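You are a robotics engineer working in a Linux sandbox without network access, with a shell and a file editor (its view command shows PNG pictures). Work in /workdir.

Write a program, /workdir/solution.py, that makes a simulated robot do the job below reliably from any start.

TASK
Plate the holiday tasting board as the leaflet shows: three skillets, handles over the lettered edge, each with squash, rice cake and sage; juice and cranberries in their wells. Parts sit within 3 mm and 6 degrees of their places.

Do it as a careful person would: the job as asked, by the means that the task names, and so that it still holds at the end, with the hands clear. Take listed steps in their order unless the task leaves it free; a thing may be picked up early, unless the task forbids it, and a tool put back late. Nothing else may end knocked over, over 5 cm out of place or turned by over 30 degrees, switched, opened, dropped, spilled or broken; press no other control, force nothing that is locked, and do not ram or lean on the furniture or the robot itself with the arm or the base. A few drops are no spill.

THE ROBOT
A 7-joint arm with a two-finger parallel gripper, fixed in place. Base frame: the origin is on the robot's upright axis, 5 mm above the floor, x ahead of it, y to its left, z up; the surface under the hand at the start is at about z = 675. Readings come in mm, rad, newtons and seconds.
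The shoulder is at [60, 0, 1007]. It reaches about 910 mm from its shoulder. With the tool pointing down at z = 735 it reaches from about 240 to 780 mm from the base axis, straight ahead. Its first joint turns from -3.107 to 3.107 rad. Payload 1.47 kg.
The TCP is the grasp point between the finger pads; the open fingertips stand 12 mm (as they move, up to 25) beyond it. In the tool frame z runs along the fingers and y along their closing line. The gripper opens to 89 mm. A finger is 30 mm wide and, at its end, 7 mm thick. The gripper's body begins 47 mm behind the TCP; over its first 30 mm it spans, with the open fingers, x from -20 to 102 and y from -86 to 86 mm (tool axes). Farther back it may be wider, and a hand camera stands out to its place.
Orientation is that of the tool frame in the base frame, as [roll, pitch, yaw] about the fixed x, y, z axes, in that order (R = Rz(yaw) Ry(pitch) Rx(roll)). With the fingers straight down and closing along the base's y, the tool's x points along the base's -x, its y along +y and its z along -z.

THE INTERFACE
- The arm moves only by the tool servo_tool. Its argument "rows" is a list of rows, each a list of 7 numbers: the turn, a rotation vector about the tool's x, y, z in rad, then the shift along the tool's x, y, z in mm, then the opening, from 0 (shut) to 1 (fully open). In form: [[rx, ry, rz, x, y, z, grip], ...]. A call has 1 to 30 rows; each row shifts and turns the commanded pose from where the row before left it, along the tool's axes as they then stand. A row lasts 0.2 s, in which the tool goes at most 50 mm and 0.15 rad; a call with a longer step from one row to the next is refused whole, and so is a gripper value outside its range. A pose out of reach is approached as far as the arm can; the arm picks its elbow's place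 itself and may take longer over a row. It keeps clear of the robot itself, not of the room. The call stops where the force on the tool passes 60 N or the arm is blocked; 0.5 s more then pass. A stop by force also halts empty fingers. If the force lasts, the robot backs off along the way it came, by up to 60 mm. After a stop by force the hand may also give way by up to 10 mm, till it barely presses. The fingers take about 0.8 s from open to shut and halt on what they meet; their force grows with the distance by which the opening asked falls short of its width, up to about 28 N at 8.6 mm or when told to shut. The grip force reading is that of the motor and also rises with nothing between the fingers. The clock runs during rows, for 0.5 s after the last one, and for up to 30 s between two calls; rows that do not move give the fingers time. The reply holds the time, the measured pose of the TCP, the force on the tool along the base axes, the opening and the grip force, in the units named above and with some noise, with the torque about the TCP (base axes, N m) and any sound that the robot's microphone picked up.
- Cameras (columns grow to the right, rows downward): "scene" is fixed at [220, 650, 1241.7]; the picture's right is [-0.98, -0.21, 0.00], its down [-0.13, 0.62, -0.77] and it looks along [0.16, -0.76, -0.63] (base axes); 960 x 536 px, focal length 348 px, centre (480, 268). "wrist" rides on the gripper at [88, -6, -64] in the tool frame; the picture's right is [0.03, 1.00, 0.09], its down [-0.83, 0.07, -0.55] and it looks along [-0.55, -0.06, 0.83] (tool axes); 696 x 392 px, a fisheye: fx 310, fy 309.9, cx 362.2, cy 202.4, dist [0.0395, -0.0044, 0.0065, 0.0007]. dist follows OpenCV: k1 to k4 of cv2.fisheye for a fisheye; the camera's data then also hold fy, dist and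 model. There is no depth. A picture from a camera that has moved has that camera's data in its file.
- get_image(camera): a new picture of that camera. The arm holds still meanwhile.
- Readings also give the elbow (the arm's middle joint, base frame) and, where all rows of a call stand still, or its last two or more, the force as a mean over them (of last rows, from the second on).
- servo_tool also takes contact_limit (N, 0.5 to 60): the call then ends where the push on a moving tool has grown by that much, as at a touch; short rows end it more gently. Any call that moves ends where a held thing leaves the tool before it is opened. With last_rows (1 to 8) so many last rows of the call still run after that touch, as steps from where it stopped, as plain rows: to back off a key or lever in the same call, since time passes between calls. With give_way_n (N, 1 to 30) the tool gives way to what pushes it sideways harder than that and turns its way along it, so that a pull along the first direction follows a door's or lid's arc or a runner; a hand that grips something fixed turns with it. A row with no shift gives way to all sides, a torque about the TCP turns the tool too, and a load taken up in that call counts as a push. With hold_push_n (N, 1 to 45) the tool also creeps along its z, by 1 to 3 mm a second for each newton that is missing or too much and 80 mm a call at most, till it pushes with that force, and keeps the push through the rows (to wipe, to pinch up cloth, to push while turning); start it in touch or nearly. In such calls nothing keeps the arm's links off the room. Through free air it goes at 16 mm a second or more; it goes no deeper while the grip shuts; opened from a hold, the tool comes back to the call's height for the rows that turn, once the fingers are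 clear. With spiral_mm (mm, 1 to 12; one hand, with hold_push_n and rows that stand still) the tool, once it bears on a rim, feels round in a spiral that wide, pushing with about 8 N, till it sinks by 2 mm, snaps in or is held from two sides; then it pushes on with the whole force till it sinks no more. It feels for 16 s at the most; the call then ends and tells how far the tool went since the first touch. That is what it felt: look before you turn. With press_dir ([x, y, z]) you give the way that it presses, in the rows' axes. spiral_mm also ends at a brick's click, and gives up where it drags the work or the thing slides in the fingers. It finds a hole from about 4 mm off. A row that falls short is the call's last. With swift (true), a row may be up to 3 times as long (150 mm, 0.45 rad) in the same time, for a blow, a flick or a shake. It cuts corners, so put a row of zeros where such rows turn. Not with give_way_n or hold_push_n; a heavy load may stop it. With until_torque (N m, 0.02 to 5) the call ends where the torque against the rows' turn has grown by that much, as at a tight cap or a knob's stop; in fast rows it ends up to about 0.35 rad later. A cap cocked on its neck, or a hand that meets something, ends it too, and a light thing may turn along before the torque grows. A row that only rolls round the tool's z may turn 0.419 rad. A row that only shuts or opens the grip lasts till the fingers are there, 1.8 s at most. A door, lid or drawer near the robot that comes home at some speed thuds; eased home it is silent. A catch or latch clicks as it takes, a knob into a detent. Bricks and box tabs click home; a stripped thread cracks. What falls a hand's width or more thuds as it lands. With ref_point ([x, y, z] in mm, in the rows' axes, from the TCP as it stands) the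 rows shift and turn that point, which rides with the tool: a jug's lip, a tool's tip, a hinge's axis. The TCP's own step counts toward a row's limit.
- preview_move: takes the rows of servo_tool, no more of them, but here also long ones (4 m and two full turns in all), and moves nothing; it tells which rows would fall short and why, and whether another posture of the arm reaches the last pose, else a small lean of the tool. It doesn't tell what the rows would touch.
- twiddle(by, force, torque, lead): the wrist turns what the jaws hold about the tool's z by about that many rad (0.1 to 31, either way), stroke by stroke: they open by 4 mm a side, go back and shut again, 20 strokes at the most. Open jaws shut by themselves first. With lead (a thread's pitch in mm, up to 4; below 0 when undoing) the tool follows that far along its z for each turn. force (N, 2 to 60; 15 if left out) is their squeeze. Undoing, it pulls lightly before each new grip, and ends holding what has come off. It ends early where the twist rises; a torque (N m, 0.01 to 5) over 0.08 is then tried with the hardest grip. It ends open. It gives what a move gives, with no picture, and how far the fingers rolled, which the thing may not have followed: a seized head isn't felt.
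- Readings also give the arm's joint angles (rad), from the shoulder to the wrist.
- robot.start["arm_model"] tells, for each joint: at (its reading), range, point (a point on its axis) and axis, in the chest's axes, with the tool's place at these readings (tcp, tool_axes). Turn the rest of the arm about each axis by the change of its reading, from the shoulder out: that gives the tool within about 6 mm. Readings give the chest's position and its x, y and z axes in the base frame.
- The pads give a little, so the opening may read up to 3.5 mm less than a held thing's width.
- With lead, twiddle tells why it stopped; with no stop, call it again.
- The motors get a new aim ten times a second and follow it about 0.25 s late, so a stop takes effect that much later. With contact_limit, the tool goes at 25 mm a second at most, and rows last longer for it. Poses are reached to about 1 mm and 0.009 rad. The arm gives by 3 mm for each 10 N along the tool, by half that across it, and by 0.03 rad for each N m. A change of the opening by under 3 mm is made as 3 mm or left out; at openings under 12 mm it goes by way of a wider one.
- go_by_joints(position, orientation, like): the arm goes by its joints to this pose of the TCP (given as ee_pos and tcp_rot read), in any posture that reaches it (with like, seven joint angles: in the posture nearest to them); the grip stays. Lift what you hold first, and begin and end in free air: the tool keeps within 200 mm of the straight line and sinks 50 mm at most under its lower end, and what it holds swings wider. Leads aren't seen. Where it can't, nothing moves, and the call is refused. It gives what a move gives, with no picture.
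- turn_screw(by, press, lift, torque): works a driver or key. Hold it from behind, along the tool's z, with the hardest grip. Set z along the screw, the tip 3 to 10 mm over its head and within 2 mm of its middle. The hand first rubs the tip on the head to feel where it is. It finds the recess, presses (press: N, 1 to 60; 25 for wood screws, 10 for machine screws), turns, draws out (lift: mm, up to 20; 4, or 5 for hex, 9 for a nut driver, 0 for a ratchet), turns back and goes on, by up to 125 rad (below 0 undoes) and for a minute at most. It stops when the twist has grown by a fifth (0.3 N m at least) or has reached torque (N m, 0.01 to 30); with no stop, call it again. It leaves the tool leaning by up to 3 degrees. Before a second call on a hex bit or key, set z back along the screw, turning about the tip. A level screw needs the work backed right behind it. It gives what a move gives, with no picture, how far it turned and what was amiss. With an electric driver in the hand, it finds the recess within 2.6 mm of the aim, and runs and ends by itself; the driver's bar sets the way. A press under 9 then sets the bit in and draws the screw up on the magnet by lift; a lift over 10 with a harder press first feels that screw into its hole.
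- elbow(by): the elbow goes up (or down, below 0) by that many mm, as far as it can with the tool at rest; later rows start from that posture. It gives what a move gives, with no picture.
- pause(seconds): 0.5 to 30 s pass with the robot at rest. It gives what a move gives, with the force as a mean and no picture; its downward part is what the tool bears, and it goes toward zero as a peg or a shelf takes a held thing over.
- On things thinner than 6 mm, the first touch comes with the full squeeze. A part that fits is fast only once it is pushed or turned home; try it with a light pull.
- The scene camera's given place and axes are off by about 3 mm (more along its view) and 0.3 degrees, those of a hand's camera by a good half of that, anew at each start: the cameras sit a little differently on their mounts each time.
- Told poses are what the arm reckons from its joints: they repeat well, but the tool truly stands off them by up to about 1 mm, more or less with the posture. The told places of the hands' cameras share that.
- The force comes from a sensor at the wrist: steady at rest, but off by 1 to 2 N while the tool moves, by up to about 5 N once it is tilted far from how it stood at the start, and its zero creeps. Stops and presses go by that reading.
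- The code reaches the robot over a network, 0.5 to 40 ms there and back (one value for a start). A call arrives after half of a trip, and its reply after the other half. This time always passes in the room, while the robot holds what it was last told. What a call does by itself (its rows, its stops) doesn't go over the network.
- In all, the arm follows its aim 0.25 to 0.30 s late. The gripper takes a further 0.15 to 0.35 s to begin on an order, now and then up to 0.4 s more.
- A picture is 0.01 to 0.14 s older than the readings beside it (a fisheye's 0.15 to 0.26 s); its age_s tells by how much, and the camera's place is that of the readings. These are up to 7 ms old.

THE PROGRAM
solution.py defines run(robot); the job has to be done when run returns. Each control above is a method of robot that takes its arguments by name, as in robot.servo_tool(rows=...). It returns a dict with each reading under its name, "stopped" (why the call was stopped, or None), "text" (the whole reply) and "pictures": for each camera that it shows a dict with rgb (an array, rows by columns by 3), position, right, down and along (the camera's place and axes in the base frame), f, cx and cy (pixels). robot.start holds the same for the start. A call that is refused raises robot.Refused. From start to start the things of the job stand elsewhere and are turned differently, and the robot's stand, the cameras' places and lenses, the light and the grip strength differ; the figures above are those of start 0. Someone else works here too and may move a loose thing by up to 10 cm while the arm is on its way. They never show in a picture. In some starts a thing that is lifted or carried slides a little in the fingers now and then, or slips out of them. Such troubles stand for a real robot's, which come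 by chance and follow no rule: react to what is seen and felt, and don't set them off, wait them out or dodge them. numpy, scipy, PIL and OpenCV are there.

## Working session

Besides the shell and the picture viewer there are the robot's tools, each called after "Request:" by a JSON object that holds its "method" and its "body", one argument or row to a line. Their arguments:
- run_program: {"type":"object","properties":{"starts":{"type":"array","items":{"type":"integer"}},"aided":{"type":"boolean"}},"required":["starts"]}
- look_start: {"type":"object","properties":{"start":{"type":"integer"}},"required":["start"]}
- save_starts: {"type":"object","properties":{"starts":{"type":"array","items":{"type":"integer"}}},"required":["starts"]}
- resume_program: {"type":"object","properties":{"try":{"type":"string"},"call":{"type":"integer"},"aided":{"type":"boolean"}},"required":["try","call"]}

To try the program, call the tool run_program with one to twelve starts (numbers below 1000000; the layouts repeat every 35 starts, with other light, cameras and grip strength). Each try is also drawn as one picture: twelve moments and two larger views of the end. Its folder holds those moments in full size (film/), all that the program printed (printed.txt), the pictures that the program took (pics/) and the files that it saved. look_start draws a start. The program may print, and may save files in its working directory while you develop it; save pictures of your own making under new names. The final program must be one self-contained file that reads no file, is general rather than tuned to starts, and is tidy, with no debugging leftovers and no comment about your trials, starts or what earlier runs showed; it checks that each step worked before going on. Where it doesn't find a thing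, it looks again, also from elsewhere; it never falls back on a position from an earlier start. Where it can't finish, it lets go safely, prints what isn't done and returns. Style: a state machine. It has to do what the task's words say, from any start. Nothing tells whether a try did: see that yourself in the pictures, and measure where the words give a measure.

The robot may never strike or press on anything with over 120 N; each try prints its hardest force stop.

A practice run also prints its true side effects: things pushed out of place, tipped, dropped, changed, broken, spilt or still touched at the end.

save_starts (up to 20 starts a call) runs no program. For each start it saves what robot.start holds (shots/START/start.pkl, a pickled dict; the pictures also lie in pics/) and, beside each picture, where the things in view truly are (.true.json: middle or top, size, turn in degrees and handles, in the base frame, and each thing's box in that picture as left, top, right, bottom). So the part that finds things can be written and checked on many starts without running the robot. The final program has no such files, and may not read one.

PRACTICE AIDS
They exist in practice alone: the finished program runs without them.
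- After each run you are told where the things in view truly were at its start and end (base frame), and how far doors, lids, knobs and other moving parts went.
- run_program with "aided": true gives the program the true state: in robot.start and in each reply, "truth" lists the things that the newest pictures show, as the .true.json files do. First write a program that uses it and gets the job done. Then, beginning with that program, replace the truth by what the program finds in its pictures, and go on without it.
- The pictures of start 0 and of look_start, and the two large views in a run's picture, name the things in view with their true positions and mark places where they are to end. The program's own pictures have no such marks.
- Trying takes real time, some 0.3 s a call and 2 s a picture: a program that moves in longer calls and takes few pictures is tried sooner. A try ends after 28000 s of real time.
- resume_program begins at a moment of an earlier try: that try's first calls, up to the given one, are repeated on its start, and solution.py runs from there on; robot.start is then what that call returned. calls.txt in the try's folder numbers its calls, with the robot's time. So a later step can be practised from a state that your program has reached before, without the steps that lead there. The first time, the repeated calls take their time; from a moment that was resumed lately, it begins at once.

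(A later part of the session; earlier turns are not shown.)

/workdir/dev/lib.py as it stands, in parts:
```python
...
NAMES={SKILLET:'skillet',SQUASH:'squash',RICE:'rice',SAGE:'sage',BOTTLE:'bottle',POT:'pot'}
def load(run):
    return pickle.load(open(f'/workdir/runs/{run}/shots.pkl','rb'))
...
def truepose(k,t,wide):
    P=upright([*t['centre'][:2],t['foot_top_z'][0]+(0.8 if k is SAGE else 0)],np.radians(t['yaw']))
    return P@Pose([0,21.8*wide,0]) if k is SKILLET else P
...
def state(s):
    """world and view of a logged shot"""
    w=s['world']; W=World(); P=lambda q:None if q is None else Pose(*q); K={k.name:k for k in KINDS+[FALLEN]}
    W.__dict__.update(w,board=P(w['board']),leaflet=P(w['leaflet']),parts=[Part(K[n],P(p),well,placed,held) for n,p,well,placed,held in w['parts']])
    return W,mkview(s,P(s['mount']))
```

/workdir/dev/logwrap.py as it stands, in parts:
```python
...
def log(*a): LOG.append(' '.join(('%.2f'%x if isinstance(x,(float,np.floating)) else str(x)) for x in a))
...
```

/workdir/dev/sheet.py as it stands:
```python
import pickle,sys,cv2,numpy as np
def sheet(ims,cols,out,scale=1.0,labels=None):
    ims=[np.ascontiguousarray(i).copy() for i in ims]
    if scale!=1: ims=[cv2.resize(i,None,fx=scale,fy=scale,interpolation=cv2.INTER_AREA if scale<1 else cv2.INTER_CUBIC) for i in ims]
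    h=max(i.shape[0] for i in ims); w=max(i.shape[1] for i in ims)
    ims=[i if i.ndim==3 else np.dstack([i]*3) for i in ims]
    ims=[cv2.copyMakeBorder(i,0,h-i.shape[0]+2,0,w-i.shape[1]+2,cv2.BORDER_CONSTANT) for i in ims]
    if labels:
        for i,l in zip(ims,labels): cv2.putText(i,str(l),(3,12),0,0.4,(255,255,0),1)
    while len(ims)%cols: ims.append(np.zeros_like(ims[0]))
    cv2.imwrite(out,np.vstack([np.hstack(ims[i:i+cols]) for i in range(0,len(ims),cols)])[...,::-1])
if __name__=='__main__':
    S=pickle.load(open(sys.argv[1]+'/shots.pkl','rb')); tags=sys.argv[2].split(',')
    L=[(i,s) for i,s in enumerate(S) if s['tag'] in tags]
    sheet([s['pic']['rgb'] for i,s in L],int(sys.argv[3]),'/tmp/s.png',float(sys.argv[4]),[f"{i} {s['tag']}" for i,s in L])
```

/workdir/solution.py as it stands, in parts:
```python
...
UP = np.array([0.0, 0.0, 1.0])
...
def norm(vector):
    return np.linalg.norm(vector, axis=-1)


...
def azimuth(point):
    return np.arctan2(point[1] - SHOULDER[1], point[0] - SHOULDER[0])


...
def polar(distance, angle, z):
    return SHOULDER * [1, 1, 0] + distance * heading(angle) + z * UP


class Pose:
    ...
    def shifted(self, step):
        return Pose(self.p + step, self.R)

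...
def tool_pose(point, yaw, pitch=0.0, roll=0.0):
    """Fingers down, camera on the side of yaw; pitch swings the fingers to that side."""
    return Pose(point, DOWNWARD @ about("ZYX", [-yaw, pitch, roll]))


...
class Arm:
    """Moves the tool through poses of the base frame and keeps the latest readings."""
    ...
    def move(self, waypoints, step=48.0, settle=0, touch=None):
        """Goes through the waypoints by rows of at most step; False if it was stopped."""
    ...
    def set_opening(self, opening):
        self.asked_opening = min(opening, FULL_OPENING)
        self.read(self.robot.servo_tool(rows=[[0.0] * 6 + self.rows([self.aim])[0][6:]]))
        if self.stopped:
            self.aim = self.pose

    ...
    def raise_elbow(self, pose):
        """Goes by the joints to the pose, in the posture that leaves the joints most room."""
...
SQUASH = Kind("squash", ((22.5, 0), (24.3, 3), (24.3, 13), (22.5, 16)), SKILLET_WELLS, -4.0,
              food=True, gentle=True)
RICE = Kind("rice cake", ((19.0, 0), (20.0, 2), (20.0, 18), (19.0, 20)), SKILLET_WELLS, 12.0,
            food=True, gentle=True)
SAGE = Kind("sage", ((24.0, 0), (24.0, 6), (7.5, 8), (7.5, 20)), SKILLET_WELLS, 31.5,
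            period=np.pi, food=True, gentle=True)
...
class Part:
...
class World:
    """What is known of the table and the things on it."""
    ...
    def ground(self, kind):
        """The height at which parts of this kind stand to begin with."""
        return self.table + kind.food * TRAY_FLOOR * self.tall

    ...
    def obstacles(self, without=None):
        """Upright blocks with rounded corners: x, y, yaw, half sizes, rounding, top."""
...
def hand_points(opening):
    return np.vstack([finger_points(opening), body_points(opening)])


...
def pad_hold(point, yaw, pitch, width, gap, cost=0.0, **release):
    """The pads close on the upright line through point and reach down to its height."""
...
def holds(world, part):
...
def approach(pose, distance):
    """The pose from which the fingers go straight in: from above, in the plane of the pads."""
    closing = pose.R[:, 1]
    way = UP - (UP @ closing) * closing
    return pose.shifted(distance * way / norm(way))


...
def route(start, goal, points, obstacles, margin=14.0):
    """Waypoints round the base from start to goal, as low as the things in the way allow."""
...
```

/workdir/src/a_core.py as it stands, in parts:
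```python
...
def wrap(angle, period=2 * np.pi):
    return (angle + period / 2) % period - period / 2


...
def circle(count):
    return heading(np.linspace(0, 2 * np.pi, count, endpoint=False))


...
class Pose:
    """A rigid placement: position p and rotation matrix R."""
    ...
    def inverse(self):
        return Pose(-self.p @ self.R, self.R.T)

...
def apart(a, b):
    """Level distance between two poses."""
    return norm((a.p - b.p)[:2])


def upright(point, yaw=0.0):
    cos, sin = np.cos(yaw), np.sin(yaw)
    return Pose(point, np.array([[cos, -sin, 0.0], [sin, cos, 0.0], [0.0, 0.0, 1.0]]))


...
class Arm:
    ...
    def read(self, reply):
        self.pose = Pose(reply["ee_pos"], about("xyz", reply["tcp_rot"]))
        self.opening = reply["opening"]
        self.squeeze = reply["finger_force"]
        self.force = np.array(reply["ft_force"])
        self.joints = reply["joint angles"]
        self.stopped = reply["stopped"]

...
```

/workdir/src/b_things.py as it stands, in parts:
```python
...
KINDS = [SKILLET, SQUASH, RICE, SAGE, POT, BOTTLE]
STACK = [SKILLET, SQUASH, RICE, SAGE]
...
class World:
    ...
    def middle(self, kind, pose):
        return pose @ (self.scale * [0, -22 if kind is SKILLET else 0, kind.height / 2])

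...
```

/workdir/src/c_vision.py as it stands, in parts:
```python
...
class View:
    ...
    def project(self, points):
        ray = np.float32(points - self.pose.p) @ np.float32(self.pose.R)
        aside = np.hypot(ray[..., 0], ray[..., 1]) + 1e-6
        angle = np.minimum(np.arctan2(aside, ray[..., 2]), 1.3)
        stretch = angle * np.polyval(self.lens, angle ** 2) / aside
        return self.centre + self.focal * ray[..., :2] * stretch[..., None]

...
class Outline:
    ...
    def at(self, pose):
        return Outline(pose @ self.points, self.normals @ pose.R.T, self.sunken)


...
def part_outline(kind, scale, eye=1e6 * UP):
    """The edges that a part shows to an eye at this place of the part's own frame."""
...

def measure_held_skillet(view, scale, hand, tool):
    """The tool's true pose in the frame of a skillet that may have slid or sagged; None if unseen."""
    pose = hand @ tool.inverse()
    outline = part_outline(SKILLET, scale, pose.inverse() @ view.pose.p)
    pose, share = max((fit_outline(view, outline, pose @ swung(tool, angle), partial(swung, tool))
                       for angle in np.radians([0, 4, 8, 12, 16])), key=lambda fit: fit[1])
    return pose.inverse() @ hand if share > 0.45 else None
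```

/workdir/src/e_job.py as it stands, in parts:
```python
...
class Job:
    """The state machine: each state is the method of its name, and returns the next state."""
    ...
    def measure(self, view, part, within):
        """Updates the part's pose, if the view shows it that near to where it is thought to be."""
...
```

```bash
cd /workdir && cp -r src /tmp/src_018 && cat > dev/rep.py <<'EOF'
"""rep.py run... : true final errors (from the truth logged in an aided dev run) and a digest of the log"""
from lib import *
import re,os
for pat in sys.argv[1:]:
  for d in sorted(glob.glob(f'/workdir/runs/{pat}*')):
    run=os.path.basename(d); S=load(run); L=open(d+'/log.txt').read().split('\n')
    T=S[-1]['truth']; out=[]
    if T:
        b=[t for t in T if 'board' in t['name']][0]; W,_=state(S[-1]); wide=b['size'][0]/320
        B=upright([*b['centre'][:2],0],W.board.yaw); out.append('board %s'%(B.p-W.board.p)[:2].round(1)); P={}
        for k in KINDS:
            ps=[truepose(k,t,wide) for t in T if NAMES[k] in t['name']]; e=[]
            for w,(x,y,_) in enumerate(k.wells):
                if not ps: continue
                g=B@Pose([x*wide,y*wide,0]); q=P[k,w]=min(ps,key=lambda q:apart(q,g))
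                e.append('%.1f'%apart(q,g)+('/%.1f'%apart(q,P[STACK[STACK.index(k)-1],w]) if k.food else '')+(' %d°'%abs(np.degrees(wrap(q.yaw-g.yaw,k.period))) if k.period and abs(wrap(q.yaw-g.yaw,k.period))>0.035 else ''))
            if e: out.append(k.name[:4]+' '+' '.join(e))
    print(run,' | '.join(out))
    kind='';mx={};redo=[];low=0
    for l in L:
        w=l.split()
        if l.startswith('GRASP'): kind=w[5]
        if w[:1]==['grip'] and kind not in('skillet','juice'): mx[kind]=max(mx.get(kind,0),float(w[3]))
        if w[:1] in(['RESULT'],['FINAL']) and 'False' in l: redo.append(w[0][0]+':'+w[1]+' '+w[w.index('False')+1])
    print('   maxN',mx,'redo',redo,'lowers',sum(l.startswith('    lower') for l in L),'grasps',sum(l.startswith('GRASP') for l in L),'boardFalse',sum('board_stayed False' in l for l in L),'sag',max([float(l.split()[1]) for l in L if 'measure_held' in l and 'None' not in l] or [0]),L[-2])
EOF
cd dev; python rep.py 018; cd ..; grep -B3 -A12 'board is not where' runs/018_start3/log.txt | cut -c1-150; head -14 runs/018_start22/log.txt | cut -c1-170;  grep -B5 'did not get hold' runs/018_start22/log.txt | cut -c1-150
```

```text
018_start14 board [0.2 0.5] | skil 0.5 2.2 0.9 | squa 1.6/1.4 1.0/2.5 1.0/1.1 | rice 0.4/1.4 1.4/1.4 2.0/1.0 | sage 1.4/1.0 1.4/0.0 1.7/1.4 | juic 1.2 0.3 0.8
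   maxN {'squash': 26.6, 'rice': 16.1, 'sage': 5.0, 'cranberry': 2.7} redo ['R:rice 2.17', 'R:sage 2.03'] lowers 28 grasps 20 boardFalse 0 sag 1.48 cpu 34.09
018_start16 board [0.1 0. ] | skil 0.3 0.3 1.2 | squa 0.9/0.8 0.7/0.4 0.8/1.8 | rice 0.9/0.0 0.6/1.0 0.8/0.0 | sage 0.7/1.0 1.5/1.4 0.8/0.0 | juic 1.0 0.7 0.3
   maxN {'squash': 2.5, 'rice': 11.6, 'sage': 5.8, 'cranberry': 2.4} redo ['R:sage 2.07'] lowers 18 grasps 18 boardFalse 0 sag 2.0 cpu 30.59
018_start22 board [ 0.6 -0.3] | skil 0.8 1.5 0.1 | squa 1.5/1.0 1.2/0.5 0.5/0.5 | rice 1.5/0.0 0.2/1.4 0.5/0.0 | sage 0.5/1.0 1.2/1.4 0.6/1.0 | juic 0.2 0.7 2.3
   maxN {'squash': 2.8, 'rice': 3.1, 'sage': 3.5, 'cranberry': 21.7} redo ['R:rice 2.18', 'R:rice 2.35', 'R:rice 2.97', 'R:rice 2.56', 'R:rice 2.00'] lowers 22 grasps 24 boardFalse 0 sag 1.13 cpu 40.79
018_start3 board [-0.8 -0. ] | skil 1.1 1.6 1.3 | squa 1.3/0.5 2.0/0.9 2.1/0.9 | rice 0.4/1.0 1.4/1.0 3.9/2.0 | sage 1.4/1.4 1.4/0.0 2.1/2.0 | juic 1.6 1.2 0.9
   maxN {'squash': 2.6, 'rice': 13.9, 'sage': 2.7, 'cranberry': 1.6} redo [] lowers 17 grasps 17 boardFalse 1 sag 1.2 cpu 29.80
    width 41.32 38.70 ask 38.82 N 1.00
CARRY call 273 shot 48 rice cake
    board_stayed False 120 0.68 [ 0.4 -2.1  0. ] 1.17
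  !! Setback('the board is not where it was')
SET_ASIDE call 276 shot 49 rice cake
CARRY call 276 shot 49 rice cake
    inhand [ 1.2  0.1 -0.3]  tilt 0 38.70 1.00
SET_DOWN call 277 shot 49 rice cake
    stop 279 stopped in row 8: the force on the tool changed by as much as was aske [555.8 278.8 702.9] [-0.3 -0.3  1.1]
    lower [-0.  -0.2  0.6] 2.10
CHOOSE call 281 shot 49 
FIND_BOARD call 281 shot 49 rice cake
    board_stayed True 279 0.93 [ 0.2 -0.3  0. ] 0.08
CHOOSE call 285 shot 50 
LOOK call 285 shot 50 rice cake
    go_by_joints [ 0.6 -0.1 -0.   2.4 -0.   0.7  0. ]
SURVEY call 0 shot 0 
    go_by_joints [ 0.8 -0.3 -0.   2.2  0.   1.   0. ]
    find_table 751.36
    find_board 0.46 [442.8 -46.4 771.4] 67.50 339.20
CALIBRATE call 22 shot 7 
    calibrate 5 [443.6 -48.7 762.9] 67.57 337.46 [ 2.5 -3.6  4.3] [-4.2 -2.5  2.1] 0.25
    stop 47 stopped in row 6: the force on the tool changed by as much as was aske [441.8   6.9 794.9] [ 0.1 -0.2  0. ]
  !! Setback('the board is not felt where it was seen')
SURVEY call 49 shot 14 
    go_by_joints [ 0.9 -0.3 -0.   2.2 -0.   1.   0. ]
    find_table 744.66
    find_board 0.52 [444.2 -48.5 764.7] 67.50 339.20
CALIBRATE call 71 shot 21 
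    calibrate 5 [443.4 -48.7 771.2] 67.63 335.67 [ 2.2 -1.9 -2.1] [-5.  -0.2  1.4] 0.25
    rice cake [633.4 255.3 753. ] [ 0.6 -0.3  1. ]  tilt 0
CHOOSE call 98 shot 28 
LOOK call 98 shot 28 skillet
    seen [ 320.7 -291.3  750.1] true [-0.6  0.1 -0.1] 0 tilt 0 r 438 cost 6.26 [-2.4  0.1  0. ] [-3.1  0.1  0. ] 0
GRASP call 103 shot 29 skillet
  !! Setback('the fingers did not get hold of the skillet')
--
LOOK call 595 shot 100 cranberry pot
    seen [ 620.3 -500.3  750.1] true - r 751 cost 1.84 [0.2 0.3 0. ] [-0.6  0.3 -0. ] 0
GRASP call 598 shot 101 cranberry pot
    grip 51.74 52.70 1.60
    grip 51.31 52.50 21.70
  !! Setback('the fingers did not get hold of the cranberry pot')
```

```bash
cd /workdir; grep -B7 'was not lifted' runs/018_start14/log.txt | cut -c1-150; grep -v 'stop ' runs/018_start14/log.txt | grep -B18 -A22 'does not go into' | cut -c1-150
```

```text
CHOOSE call 177 shot 44 
LOOK call 177 shot 44 squash
    seen [538.2 255.2 664.3] true [ 0.8  0.8 -0.3]  tilt 0 r 542 cost 4.84 [0. 0. 0.] [0.9 0.  0. ] 2
GRASP call 180 shot 45 squash
    grip 46.17 46.70 0.50
    grip 45.55 46.70 26.60
    stop 189 stopped in row 1: the held thing left the tool; the commanded pose is  [538.5 255.5 702.1] [ 0.4 -0.1  0.1]
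  !! Setback('the squash was not lifted: stopped in row 1: the held thing left the tool; the commanded pose is now the measured one')
LOOK call 482 shot 83 juice bottle
    seen [ 727.2 -187.2  661.4] true [ 0.8  0.2 -1.4]  tilt 0 r 693 cost 0.60 [0.3 0.  0. ] [-0.2  0.   0. ] 2
GRASP call 485 shot 84 juice bottle
    grip 5.75 18.90 27.70
    width 18.75 18.90 ask 5.75 N 27.80
CARRY call 491 shot 84 juice bottle
    board_stayed True 108 0.75 [ 0.2 -0.3  0. ] 0.10
    inhand [ 0.8  1.1 -0.8]  tilt 1 18.90 27.50
SET_DOWN call 493 shot 85 juice bottle
    lower [ 0.  -0.3  5.2] 27.80
    lower [-0.2 -0.3  5.6] 27.70
    lower [0.1 0.2 7.3] 28.10
    lower [-0.1 -0.2  7.6] 28.30
    lower [0.2 0.2 7.6] 28.10
    lower [-0.1  0.1  5.9] 27.80
    lower [0.6 0.6 7. ] 27.30
    lower [0.8 0.1 7.5] 28.30
    lower [0.2 0.2 7.3] 28.00
  !! Setback('the juice bottle does not go into its well')
SET_ASIDE call 520 shot 85 juice bottle
CARRY call 520 shot 85 juice bottle
    inhand [ 0.3  0.6 -0.4]  tilt 1 18.90 27.90
SET_DOWN call 521 shot 85 juice bottle
    lower [ 0.5  0.  -0.3] 28.30
CHOOSE call 525 shot 85 
LOOK call 525 shot 85 juice bottle
    seen [ 570.1 -216.5  661.4] true [ 0.9  0.5 -1.4]  tilt 0 r 554 cost 0.08 [0.4 0.  0. ] [-0.2  0.   0. ] 2
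GRASP call 529 shot 86 juice bottle
    grip 5.75 18.90 27.90
    width 18.75 18.90 ask 5.75 N 27.40
CARRY call 535 shot 86 juice bottle
    board_stayed True 106 0.71 [0.2 0.  0. ] 0.10
    inhand [ 0.9 -0.3 -1.2]  tilt 0 18.90 28.40
SET_DOWN call 537 shot 87 juice bottle
    lower [0.2 0.6 0.3] 28.10
CHECK call 541 shot 87 juice bottle
    board_stayed True 149 0.88 [-0.3  0.1  0. ] -0.03
    RESULT juice bottle True 0.79 0.00 [-0.2 -0.8  0. ] true [ 0.2 -0.6 -0.7]  tilt 0
CHOOSE call 545 shot 88 
INSPECT call 545 shot 88 
FIND_BOARD call 545 shot 88 
```

```bash
cd /workdir; cat > dev/errs.py <<'EOF'
import sys,re,glob
for pat in sys.argv[1:]:
  for d in sorted(glob.glob(f'/workdir/runs/{pat}*')):
    print(d); cur={}
    V=lambda l:[' '.join('%4.1f'%float(x) for x in m.split()[:2]) for m in re.findall(r'\[([^\]]*)\]',l)]
    st=''
    for l in open(d+'/log.txt'):
        w=l.split(); v=V(l)
        if l[0]!=' ': st=w[0]
        if w[0]=='seen': cur={'look':v[1] if 'true -' not in l else ''}
        if w[0]=='inhand' and v: cur['hand']=v[0]
        if w[0]=='board_stayed': cur['b'+st[:2]]=v[0]
        if w[0]=='lower': cur['low']=v[0]
        if w[0]=='RESULT' and len(v)>1 and w[1] in('squash','rice','sage'): print(w[1][:4],*[f'{k} {x} |' for k,x in cur.items()],'meas',v[0],'true',v[1])
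EOF
python dev/errs.py 018_start3 018_start22; grep -h -A9 '^GRASP.*rice' runs/018_start{3,14,16}/log.txt | grep 'grip\|GRASP\|stop' | awk '/GRASP/{printf "\n"} /grip/{printf "[%s %s %s] ",$2,$3,$4} /stop/{printf "stop "}'
```

```text
/workdir/runs/018_start3
squa look -0.6  0.1 | bCA  0.1 -0.1 | hand -0.6 -0.3 | low  0.1 -0.3 | bCH  0.4 -0.0 | meas  0.0 -1.3 true -0.7 -1.1
squa look  0.5 -1.0 | bCA -1.0  0.4 | hand  0.2 -0.4 | low  0.3 -0.2 | bCH -0.5  0.9 | meas  0.2 -0.8 true  0.4 -1.5
squa look  0.4 -0.3 | bCA -0.7  0.0 | hand  0.4  0.1 | low  0.1 -0.2 | bCH -0.4 -0.2 | meas  0.6 -0.9 true  0.5 -1.0
rice look  1.2 -0.3 | bCA -0.4  0.7 | hand  0.5  0.3 | low -0.1  0.4 | bCH -0.5  0.6 | meas  0.3  0.1 true -0.7 -0.1
rice look  0.9 -0.3 | bCA -0.9 -0.0 | hand  0.4 -0.6 | low  0.2  0.1 | bCH -0.8  0.1 | meas  0.9 -0.1 true  0.4 -0.5
rice look  0.8 -0.9 | hand  0.7 -0.3 | low  1.0 -0.4 | bCH -0.8  0.2 | meas  2.0 -0.3 true  2.5 -1.0
sage look  1.3 -1.5 | bCA -0.4 -0.1 | hand  0.1 -0.2 | low -0.0  0.3 | bCH -0.3 -0.2 | meas -0.1 -1.2 true  0.3 -1.1
sage look  1.4 -2.1 | bCA -0.2  0.1 | hand  0.1 -0.3 | low  0.3  0.1 | bCH -0.6 -0.2 | meas  0.4 -0.4 true  0.4 -0.5
sage look  1.6 -1.2 | bCA -0.5 -0.4 | hand -0.1 -1.0 | low  0.2  0.2 | bCH -0.5 -0.2 | meas  0.4 -0.7 true  0.5 -1.0
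/workdir/runs/018_start22
squa look -0.3  0.2 | bCA  0.4 -0.1 | hand  0.2 -0.1 | low -1.2  0.3 | bCH  0.2 -0.4 | meas -1.4  0.0 true -0.8 -0.1
squa look  0.8 -0.1 | bCA -0.1  0.1 | hand  0.5 -0.3 | low  0.2  0.6 | bCH  0.2  0.2 | meas  0.7  0.2 true  0.4 -0.1
squa look  0.3  0.5 | bCA  0.3 -1.2 | hand  0.4  0.0 | low  0.6 -0.0 | bCH  0.1 -0.5 | meas  0.5 -0.7 true  0.6 -0.1
rice look  0.2 -0.5 | bCA  0.5  0.2 | hand -0.1 -0.4 | low  0.2 -0.2 | bCH  0.5  0.3 | meas  0.7 -0.5 true  0.2 -0.1
rice look -0.4  0.3 | bCA  0.4  0.2 | hand -0.2  0.4 | low -0.2 -0.2 | bCH  0.2  0.2 | meas -2.1  0.8 true -0.8 -0.1
rice look  0.0 -0.1 | bCA  0.5 -0.0 | hand -0.7  0.0 | low -0.0 -0.2 | bCH  0.1 -0.0 | meas -1.5  0.8 true -0.8 -0.1
rice look -0.4  0.3 | bCA  0.4 -0.0 | hand  0.4 -0.6 | low  1.2 -0.3 | bCH  0.4  0.4 | meas  2.9 -0.4 true  1.4 -1.1
rice look -0.9  0.3 | bCA  0.2  0.0 | hand -1.8 -0.3 | low  0.5  0.3 | bCH -0.0  0.1 | meas -1.2  0.3 true -0.6 -0.1
rice look  0.2 -0.6 | bCA  0.3 -0.3 | hand  0.4  0.1 | low -0.5  0.2 | bCH  0.1  0.0 | meas -0.2 -0.0 true  0.4 -0.1
rice look  0.3 -0.2 | bCA  0.3 -1.2 | hand  0.3 -0.5 | low  0.4  0.9 | bCH  0.3 -0.2 | meas  0.8  1.2 true  1.6  0.9
rice look  0.8 -0.6 | bCA  0.1 -1.0 | hand  0.3 -0.5 | low  0.2  0.6 | bCH  0.1 -0.3 | meas  0.0 -1.3 true  0.6 -0.1
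sage look  0.5 -0.6 | bCA  0.5 -0.3 | hand -0.3 -0.7 | low  0.5  0.5 | bCH  0.4  0.4 | meas -0.0  0.5 true  0.2 -0.1
sage look -0.2 -0.5 | bCA  0.2  0.1 | hand -0.2 -0.2 | low  0.6  0.1 | bCH  0.3  0.5 | meas  1.2  0.1 true  1.4 -1.1
sage look  0.6  0.8 | bCA  0.2 -0.3 | hand  0.6 -0.5 | low -0.1  0.2 | bCH -0.0 -0.0 | meas -0.1 -0.5 true  0.6 -1.1

[40.01 40.40 1.00] [39.58 40.00 0.60] [39.00 39.60 1.60] [38.50 39.30 2.30] [38.18 38.70 1.00] [37.75 38.70 1.90] 
[40.77 40.80 0.70] [40.23 40.00 0.60] [39.65 40.80 1.00] [39.22 39.60 1.10] [38.83 39.30 1.20] [38.48 38.70 1.70] [38.12 38.40 1.80] 
[40.77 40.80 0.50] [40.16 40.80 0.40] [39.51 36.80 13.90] [38.82 38.70 1.50] 
[40.01 40.00 0.90] [39.54 39.60 0.60] [38.97 39.30 0.70] [38.42 39.30 1.10] [38.03 38.70 0.90] stop [37.57 38.40 0.80] [37.06 38.00 2.80] 
[38.30 38.10 0.90] [37.03 36.50 1.80] stop 
[37.50 38.10 1.10] [37.11 37.10 0.80] [36.60 36.80 1.50] stop 
[38.30 38.40 0.50] [37.69 37.80 1.10] [37.29 35.80 13.60] [36.68 37.10 1.60] [36.06 36.50 1.30] [35.75 36.50 1.80] 
[38.30 38.10 0.70] [37.76 38.40 0.60] [37.18 33.60 16.10] [36.83 31.40 9.70] [36.40 36.80 1.10] [36.00 35.80 2.00] 
[42.24 42.40 1.00] [41.81 41.60 1.10] [41.42 36.00 11.60] [40.92 41.20 1.90] 
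[43.00 43.20 0.80] [42.50 42.40 0.40] [41.85 42.00 1.50] [41.09 41.60 1.40] [40.69 40.80 1.20] [40.34 40.40 1.30] [40.02 40.00 2.40] 
[43.00 42.80 0.40] [42.35 42.40 0.40] [41.70 41.60 0.40] [41.05 41.20 1.20] [40.69 40.40 2.30] 
```

```bash
cd /workdir; cat > dev/exp_rice.py <<'EOF'

np.set_printoptions(precision=2,suppress=True,linewidth=200)
def run(robot):
    arm=Arm(robot); W=World(); T0=robot.start['truth']; b=T0[0]
    W.wide=b['size'][0]/320; W.tall=T0[2]['size'][2]/86; W.table=b['foot_top_z'][0]
    def truth(name,C):
        t=[t for t in robot.get_image(camera='wrist')['truth'] if name in t['name']]; return min(t,key=lambda t:norm(np.array(t['centre'])-C))
    first=True
    for name,kind,idx in (('rice',RICE,0),('rice',RICE,1),('squash',SQUASH,0),('sage',SAGE,0)):
        t=[t for t in T0 if name in t['name']][idx]; C=np.array(t['centre']); az=azimuth(C)
        if first: arm.raise_elbow(tool_pose(polar(480,az,W.table+250),az)); first=False
        P=upright([*C[:2],W.ground(kind)],az if kind is not SAGE else np.radians(t['yaw']))
        h=min(holds(World.__new__(World) if 0 else W,Part(kind,P)) if kind is not SQUASH else [pad_hold(10*UP,0,0,48.1*W.wide,9)],key=lambda h:h.cost); pick=P@h.tool
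        arm.set_opening(h.width+h.gap); arm.move(route(arm.aim,approach(pick,35),hand_points(60),W.obstacles(),margin=40))
        arm.move([pick],step=5,touch=4,settle=1); out=[]
        for i in range(4):
            e=arm.pose.p-pick.p; out.append(e); arm.move([arm.aim.shifted(-e)])
        print('trim',*out)
        print(name,t)
        def rd(): return '%.1f/%.1f'%(arm.opening,arm.squeeze)
        for d in ((0.5,1,1.5,2,2.5,3,3.5,4,5,6,8,14,3,2) if idx==0 and kind is RICE else (3,3,3,3) if kind is RICE else (0,0.3,0.6,0.9,1.2,3,14,0.6)):
            arm.set_opening(h.width-d); o=[rd(),'S' if arm.stopped else '']
            for k in range(3): arm.read(robot.pause(seconds=0.5)); o.append(rd())
            print(' ask %.1f'%(h.width-d),*o,*( [truth(name,C)[k] for k in ('yaw',)] if kind is RICE else []))
            arm.set_opening(h.width+4)
        print(truth(name,C)); arm.set_opening(h.width+h.gap); arm.move([approach(arm.aim,60)],step=15,settle=2); robot.get_image(camera='wrist')
EOF
cat src/[abcd]*.py dev/exp_rice.py > solution.py
```

```text
(no output)
```

Request:
{"method": "run_program", "body": {
  "starts": [14],
  "aided": true
}}

```text
start 14: the program ran to its end; ended at 234 s after 233 calls; force stops 0; side effects: tb cake0 broken; picture: runs/019_start14/film.png
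truly, at the start (base frame, mm): tasting board middle [449.0, 6.0, 670.0], turned -82.0 degrees; mini skillet middle [434.0, -257.0, 670.0], turned 83.0 degrees; small juice bottle middle [485.0, -448.0, 700.0], turned -101.0 degrees; squash slice middle [373.0, 270.0, 671.0], turned 70.0 degrees; rice cake middle [362.0, 347.0, 673.0], turned -95.0 degrees; sage tip middle [370.0, 404.0, 673.0], turned -48.0 degrees; mini skillet middle [580.0, -291.0, 670.0], turned -6.0 degrees; small juice bottle middle [456.0, -359.0, 700.0], turned 135.0 degrees; squash slice middle [461.0, 272.0, 671.0], turned 173.0 degrees; rice cake middle [429.0, 333.0, 673.0], turned 20.0 degrees; sage tip middle [445.0, 407.0, 673.0], turned -40.0 degrees; mini skillet middle [845.0, -252.0, 670.0], turned -65.0 degrees; small juice bottle middle [728.0, -187.0, 700.0], turned 10.0 degrees; squash slice middle [539.0, 256.0, 671.0], turned 33.0 degrees; rice cake middle [504.0, 320.0, 673.0], turned 170.0 degrees; sage tip middle [521.0, 409.0, 673.0], turned -32.0 degrees
truly, at the end (base frame, mm): tasting board middle [449.0, 6.0, 670.0], turned -82.0 degrees; mini skillet middle [434.0, -257.0, 670.0], turned 83.0 degrees; small juice bottle middle [485.0, -448.0, 700.0], turned -101.0 degrees; squash slice middle [373.0, 270.0, 671.0], turned 70.0 degrees; rice cake middle [363.0, 347.0, 673.0], turned -95.0 degrees; sage tip middle [369.0, 404.0, 673.0], turned -48.0 degrees; mini skillet middle [580.0, -291.0, 670.0], turned -6.0 degrees; small juice bottle middle [456.0, -359.0, 700.0], turned 135.0 degrees; squash slice middle [461.0, 272.0, 671.0], turned 173.0 degrees; rice cake middle [429.0, 334.0, 673.0], turned 21.0 degrees; sage tip middle [445.0, 407.0, 673.0],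 turned -40.0 degrees; mini skillet middle [845.0, -252.0, 670.0], turned -65.0 degrees; small juice bottle middle [728.0, -187.0, 700.0], turned 10.0 degrees; squash slice middle [539.0, 256.0, 671.0], turned 33.0 degrees; rice cake middle [504.0, 320.0, 673.0], turned 170.0 degrees; sage tip middle [521.0, 409.0, 673.0], turned -32.0 degrees
 35.5/2.5  35.5/1.8 35.5/2.3 35.5/2.4 -95.0
 ask 33.8 34.9/3.0  34.9/2.9 34.9/2.6 34.9/2.9 -95.0
 ask 32.8 34.6/3.8  34.6/4.0 34.6/3.9 34.6/3.6 -95.0
 ask 30.8 32.3/7.4  32.6/6.4 32.6/6.3 32.6/6.4 -95.0
 ask 24.8 28.2/12.8  28.2/11.2 28.2/10.6 28.2/11.1 -95.0
 ask 35.8 35.2/0.0  35.2/0.1 35.2/0.0 35.2/0.1 -95.0
 ask 36.8 36.5/0.1  36.5/0.1 36.5/0.1 36.5/0.1 -95.0
{'name': 'rice cake', 'centre': [363.0, 347.0, 673.0], 'size': [39.0, 39.0, 18.0], 'yaw': -95.0, 'tilt': 0, 'foot_top_z': [664.0, 682.0]}
trim [0.3 0.2 0.3] [0.  0.  0.2] [ 0.3  0.2 -0.7] [-0.5 -1.   0.3]
rice {'name': 'rice cake', 'centre': [429.0, 333.0, 673.0], 'size': [39.0, 39.0, 18.0], 'yaw': 20.0, 'tilt': 0, 'foot_top_z': [664.0, 682.0]}
 ask 35.8 35.8/2.0  35.8/2.7 35.8/2.1 35.8/1.5 20.0
 ask 35.8 35.8/2.5  35.8/1.5 35.8/1.5 35.8/2.0 20.0
 ask 35.8 35.8/0.5 S 35.8/0.6 35.8/1.7 35.8/1.2 21.0
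 ask 35.8 35.2/2.9  35.2/1.8 35.2/1.8 35.2/2.1 21.0
{'name': 'rice cake', 'centre': [429.0, 334.0, 673.0], 'size': [39.0, 39.0, 18.0], 'yaw': 21.0, 'tilt': 0, 'foot_top_z': [664.0, 682.0]}
trim [0.2  0.5  0.06] [0.   0.1  0.16] [0.   0.1  0.16] [-0.7  -0.8  -1.04]
squash {'name': 'squash slice', 'centre': [373.0, 270.0, 671.0], 'size': [47.0, 47.0, 15.0], 'yaw': 70.0, 'tilt': 0, 'foot_top_z': [664.0, 679.0]}
 ask 46.6 46.7/0.0  46.7/0.0 46.7/0.1 46.7/0.1
 ask 46.3 46.4/1.2  46.4/1.4 46.4/1.6 46.4/1.1
 ask 46.0 46.4/0.4  46.4/0.2 46.4/0.4 46.4/0.7
 ask 45.7 46.4/1.9  46.4/2.2 46.4/2.6 46.4/2.1
 ask 45.4 46.4/2.6  46.4/2.8 46.4/2.4 46.4/2.6
 ask 43.6 46.4/7.8  46.4/8.2 46.4/7.8 46.4/8.1
 ask 32.6 46.4/28.0  46.4/27.8 46.4/27.5 46.4/28.2
 ask 46.0 46.4/0.3  46.4/0.6 46.4/0.5 46.4/0.5
{'name': 'squash slice', 'centre': [373.0, 270.0, 671.0], 'size': [47.0, 47.0, 15.0], 'yaw': 70.0, 'tilt': 0, 'foot_top_z': [664.0, 679.0]}
trim [-0.2 -0.3 -0.2] [-0.2 -0.4 -0. ] [ 0.4  0.7 -0.1] [-0.4 -0.2 -0.4]
sage {'name': 'sage tip', 'centre': [370.0, 404.0, 673.0], 'size': [47.0, 42.0, 18.0], 'yaw': -48.0, 'tilt': 0, 'foot_top_z': [663.0, 683.0]}
 ask 10.0 9.9/3.2  9.9/3.1 9.9/2.8 9.9/3.5
 ask 9.7 9.9/0.6  9.9/0.1 9.9/0.5 9.9/0.5
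 ask 9.4 9.9/5.6  9.9/4.8 9.9/4.5 9.9/4.2
 ask 9.1 9.9/5.0  9.9/5.3 9.9/4.6 9.9/4.9
 ask 8.8 9.9/5.1  9.9/5.5 9.9/5.4 9.9/5.3
 ask 7.0 9.9/10.6  9.9/10.3 9.9/10.9 9.9/10.3
 ask -4.0 9.9/28.2  9.9/28.4 9.9/27.9 9.9/28.2
 ask 9.4 9.9/1.4  9.9/1.5 9.9/1.1 9.9/1.2
{'name': 'sage tip', 'centre': [369.0, 404.0, 673.0], 'size': [47.0, 42.0, 18.0], 'yaw': -48.0, 'tilt': 0, 'foot_top_z': [663.0, 683.0]}
```

```bash
cd /workdir; head -12 runs/019_start14/printed.txt; sed -n '1,12p' runs/019_start14/calls.txt | cut -c1-220; grep -n '^GRASP.*rice' runs/018_start14/log.txt
```

```text
trim [-0.3  0.1  0. ] [-0.4 -0.1  0. ] [ 0.7 -0.5 -0.1] [-0.6  0.  -0.2]
rice {'name': 'rice cake', 'centre': [362.0, 347.0, 673.0], 'size': [39.0, 39.0, 18.0], 'yaw': -95.0, 'tilt': 0, 'foot_top_z': [664.0, 682.0]}
 ask 38.2 38.1/0.2  38.1/0.1 38.4/0.8 38.1/0.7 -95.0
 ask 37.8 38.4/0.9  38.4/0.5 38.4/0.3 38.4/0.4 -95.0
 ask 37.2 36.5/7.0  38.1/1.2 37.8/0.5 37.8/0.5 -95.0
 ask 36.8 37.1/1.0  37.1/0.9 37.1/1.5 37.1/1.2 -95.0
 ask 36.2 36.8/1.7  36.5/1.8 36.8/1.6 36.5/1.5 -95.0
 ask 35.8 36.5/1.9  36.5/1.7 36.5/1.6 36.5/1.8 -95.0
 ask 35.2 35.8/1.9  35.8/1.7 35.8/1.9 35.8/1.8 -95.0
 ask 34.8 35.5/2.5  35.5/1.8 35.5/2.3 35.5/2.4 -95.0
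 ask 33.8 34.9/3.0  34.9/2.9 34.9/2.6 34.9/2.9 -95.0
 ask 32.8 34.6/3.8  34.6/4.0 34.6/3.9 34.6/3.6 -95.0
1 3.5 s go_by_joints
2 4.9 s servo_tool
3 6.8 s servo_tool
4 8.9 s servo_tool
5 9.7 s servo_tool
6 10.5 s servo_tool
7 11.2 s servo_tool
8 12.1 s servo_tool
9 13.3 s servo_tool
10 14.3 s pause
11 15.3 s pause
12 16.3 s pause
148:GRASP call 224 shot 51 rice cake
164:GRASP call 248 shot 54 rice cake
181:GRASP call 274 shot 57 rice cake
201:GRASP call 306 shot 60 rice cake
```

```bash
cd /workdir; grep -A12 'did not get hold of the skillet' runs/018_start22/log.txt | cut -c1-150; cd dev; cat > crops.py <<'EOF'
"""crops.py kind tag run.. : crops with the fitted outline (green) and the true one (red)"""
from lib import *
kind,tag=sys.argv[1:3]; ims=[];lab=[]
for run in sys.argv[3:]:
    S=load(run)
    for i,s in enumerate(S):
        if s['tag']==tag and s['kind'] and s['kind'].startswith(kind):
            W,v=state(s); part=W.parts[s['part']]; k=part.kind
            J=Job.__new__(Job); J.world=W
            if not J.measure(v,part,25): continue
            q=min([truepose(k,t,W.wide) for t in s['truth'] if NAMES[k] in t['name']],key=lambda q:apart(q,part.pose))
            c=v.project(W.middle(k,part.pose)[None])[0]; Z=3; H=62
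            M=np.float32([[Z,0,-Z*(c[0]-H)],[0,Z,-Z*(c[1]-H)]]); im=cv2.warpAffine(s['pic']['rgb'],M,(2*H*Z,2*H*Z),flags=cv2.INTER_CUBIC)
            for P,col in ((q,(255,0,0)),(part.pose,(0,255,255))):
                for p in v.project(part_outline(k,W.scale,P.inverse()@v.pose.p).at(P).points): cv2.circle(im,tuple(np.rint(M@[*p,1]).astype(int).tolist()),1,col,-1)
            ims.append(im); lab.append(f'{run[4:]} {i} {(q.p-part.pose.p)[:2].round(1)}')
sheet(ims[:10],5,'/tmp/s.png',0.9,lab[:10])
EOF
python crops.py rice check 018_start22 018_start14; cp /tmp/s.png /tmp/s1.png; python crops.py sage look 018_start3 018_start22 018_start16
```

```text
  !! Setback('the fingers did not get hold of the skillet')
CHOOSE call 110 shot 29 
LOOK call 110 shot 29 skillet
LOOK call 114 shot 30 skillet
    seen [ 323.3 -242.1  750.1] true [-0.2 -0.1 -0.1] 0 tilt 0 r 409 cost 7.30 [-2.5  0.1  0. ] [-3.1  0.1  0. ] 0
GRASP call 117 shot 31 skillet
    grip 5.16 18.50 28.30
    measure_held_skillet 0.21 [0.3 0.6 0.2]
    width 18.16 18.50 ask 5.16 N 28.00
CARRY call 124 shot 32 skillet
    measure_held_skillet 0.12 [0.8 0.6 0.1]
    measure_held_skillet 0.10 [0.6 0.5 0.1]
    board_stayed True 139 0.82 [0.5 0.5 0. ] 0.03
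```

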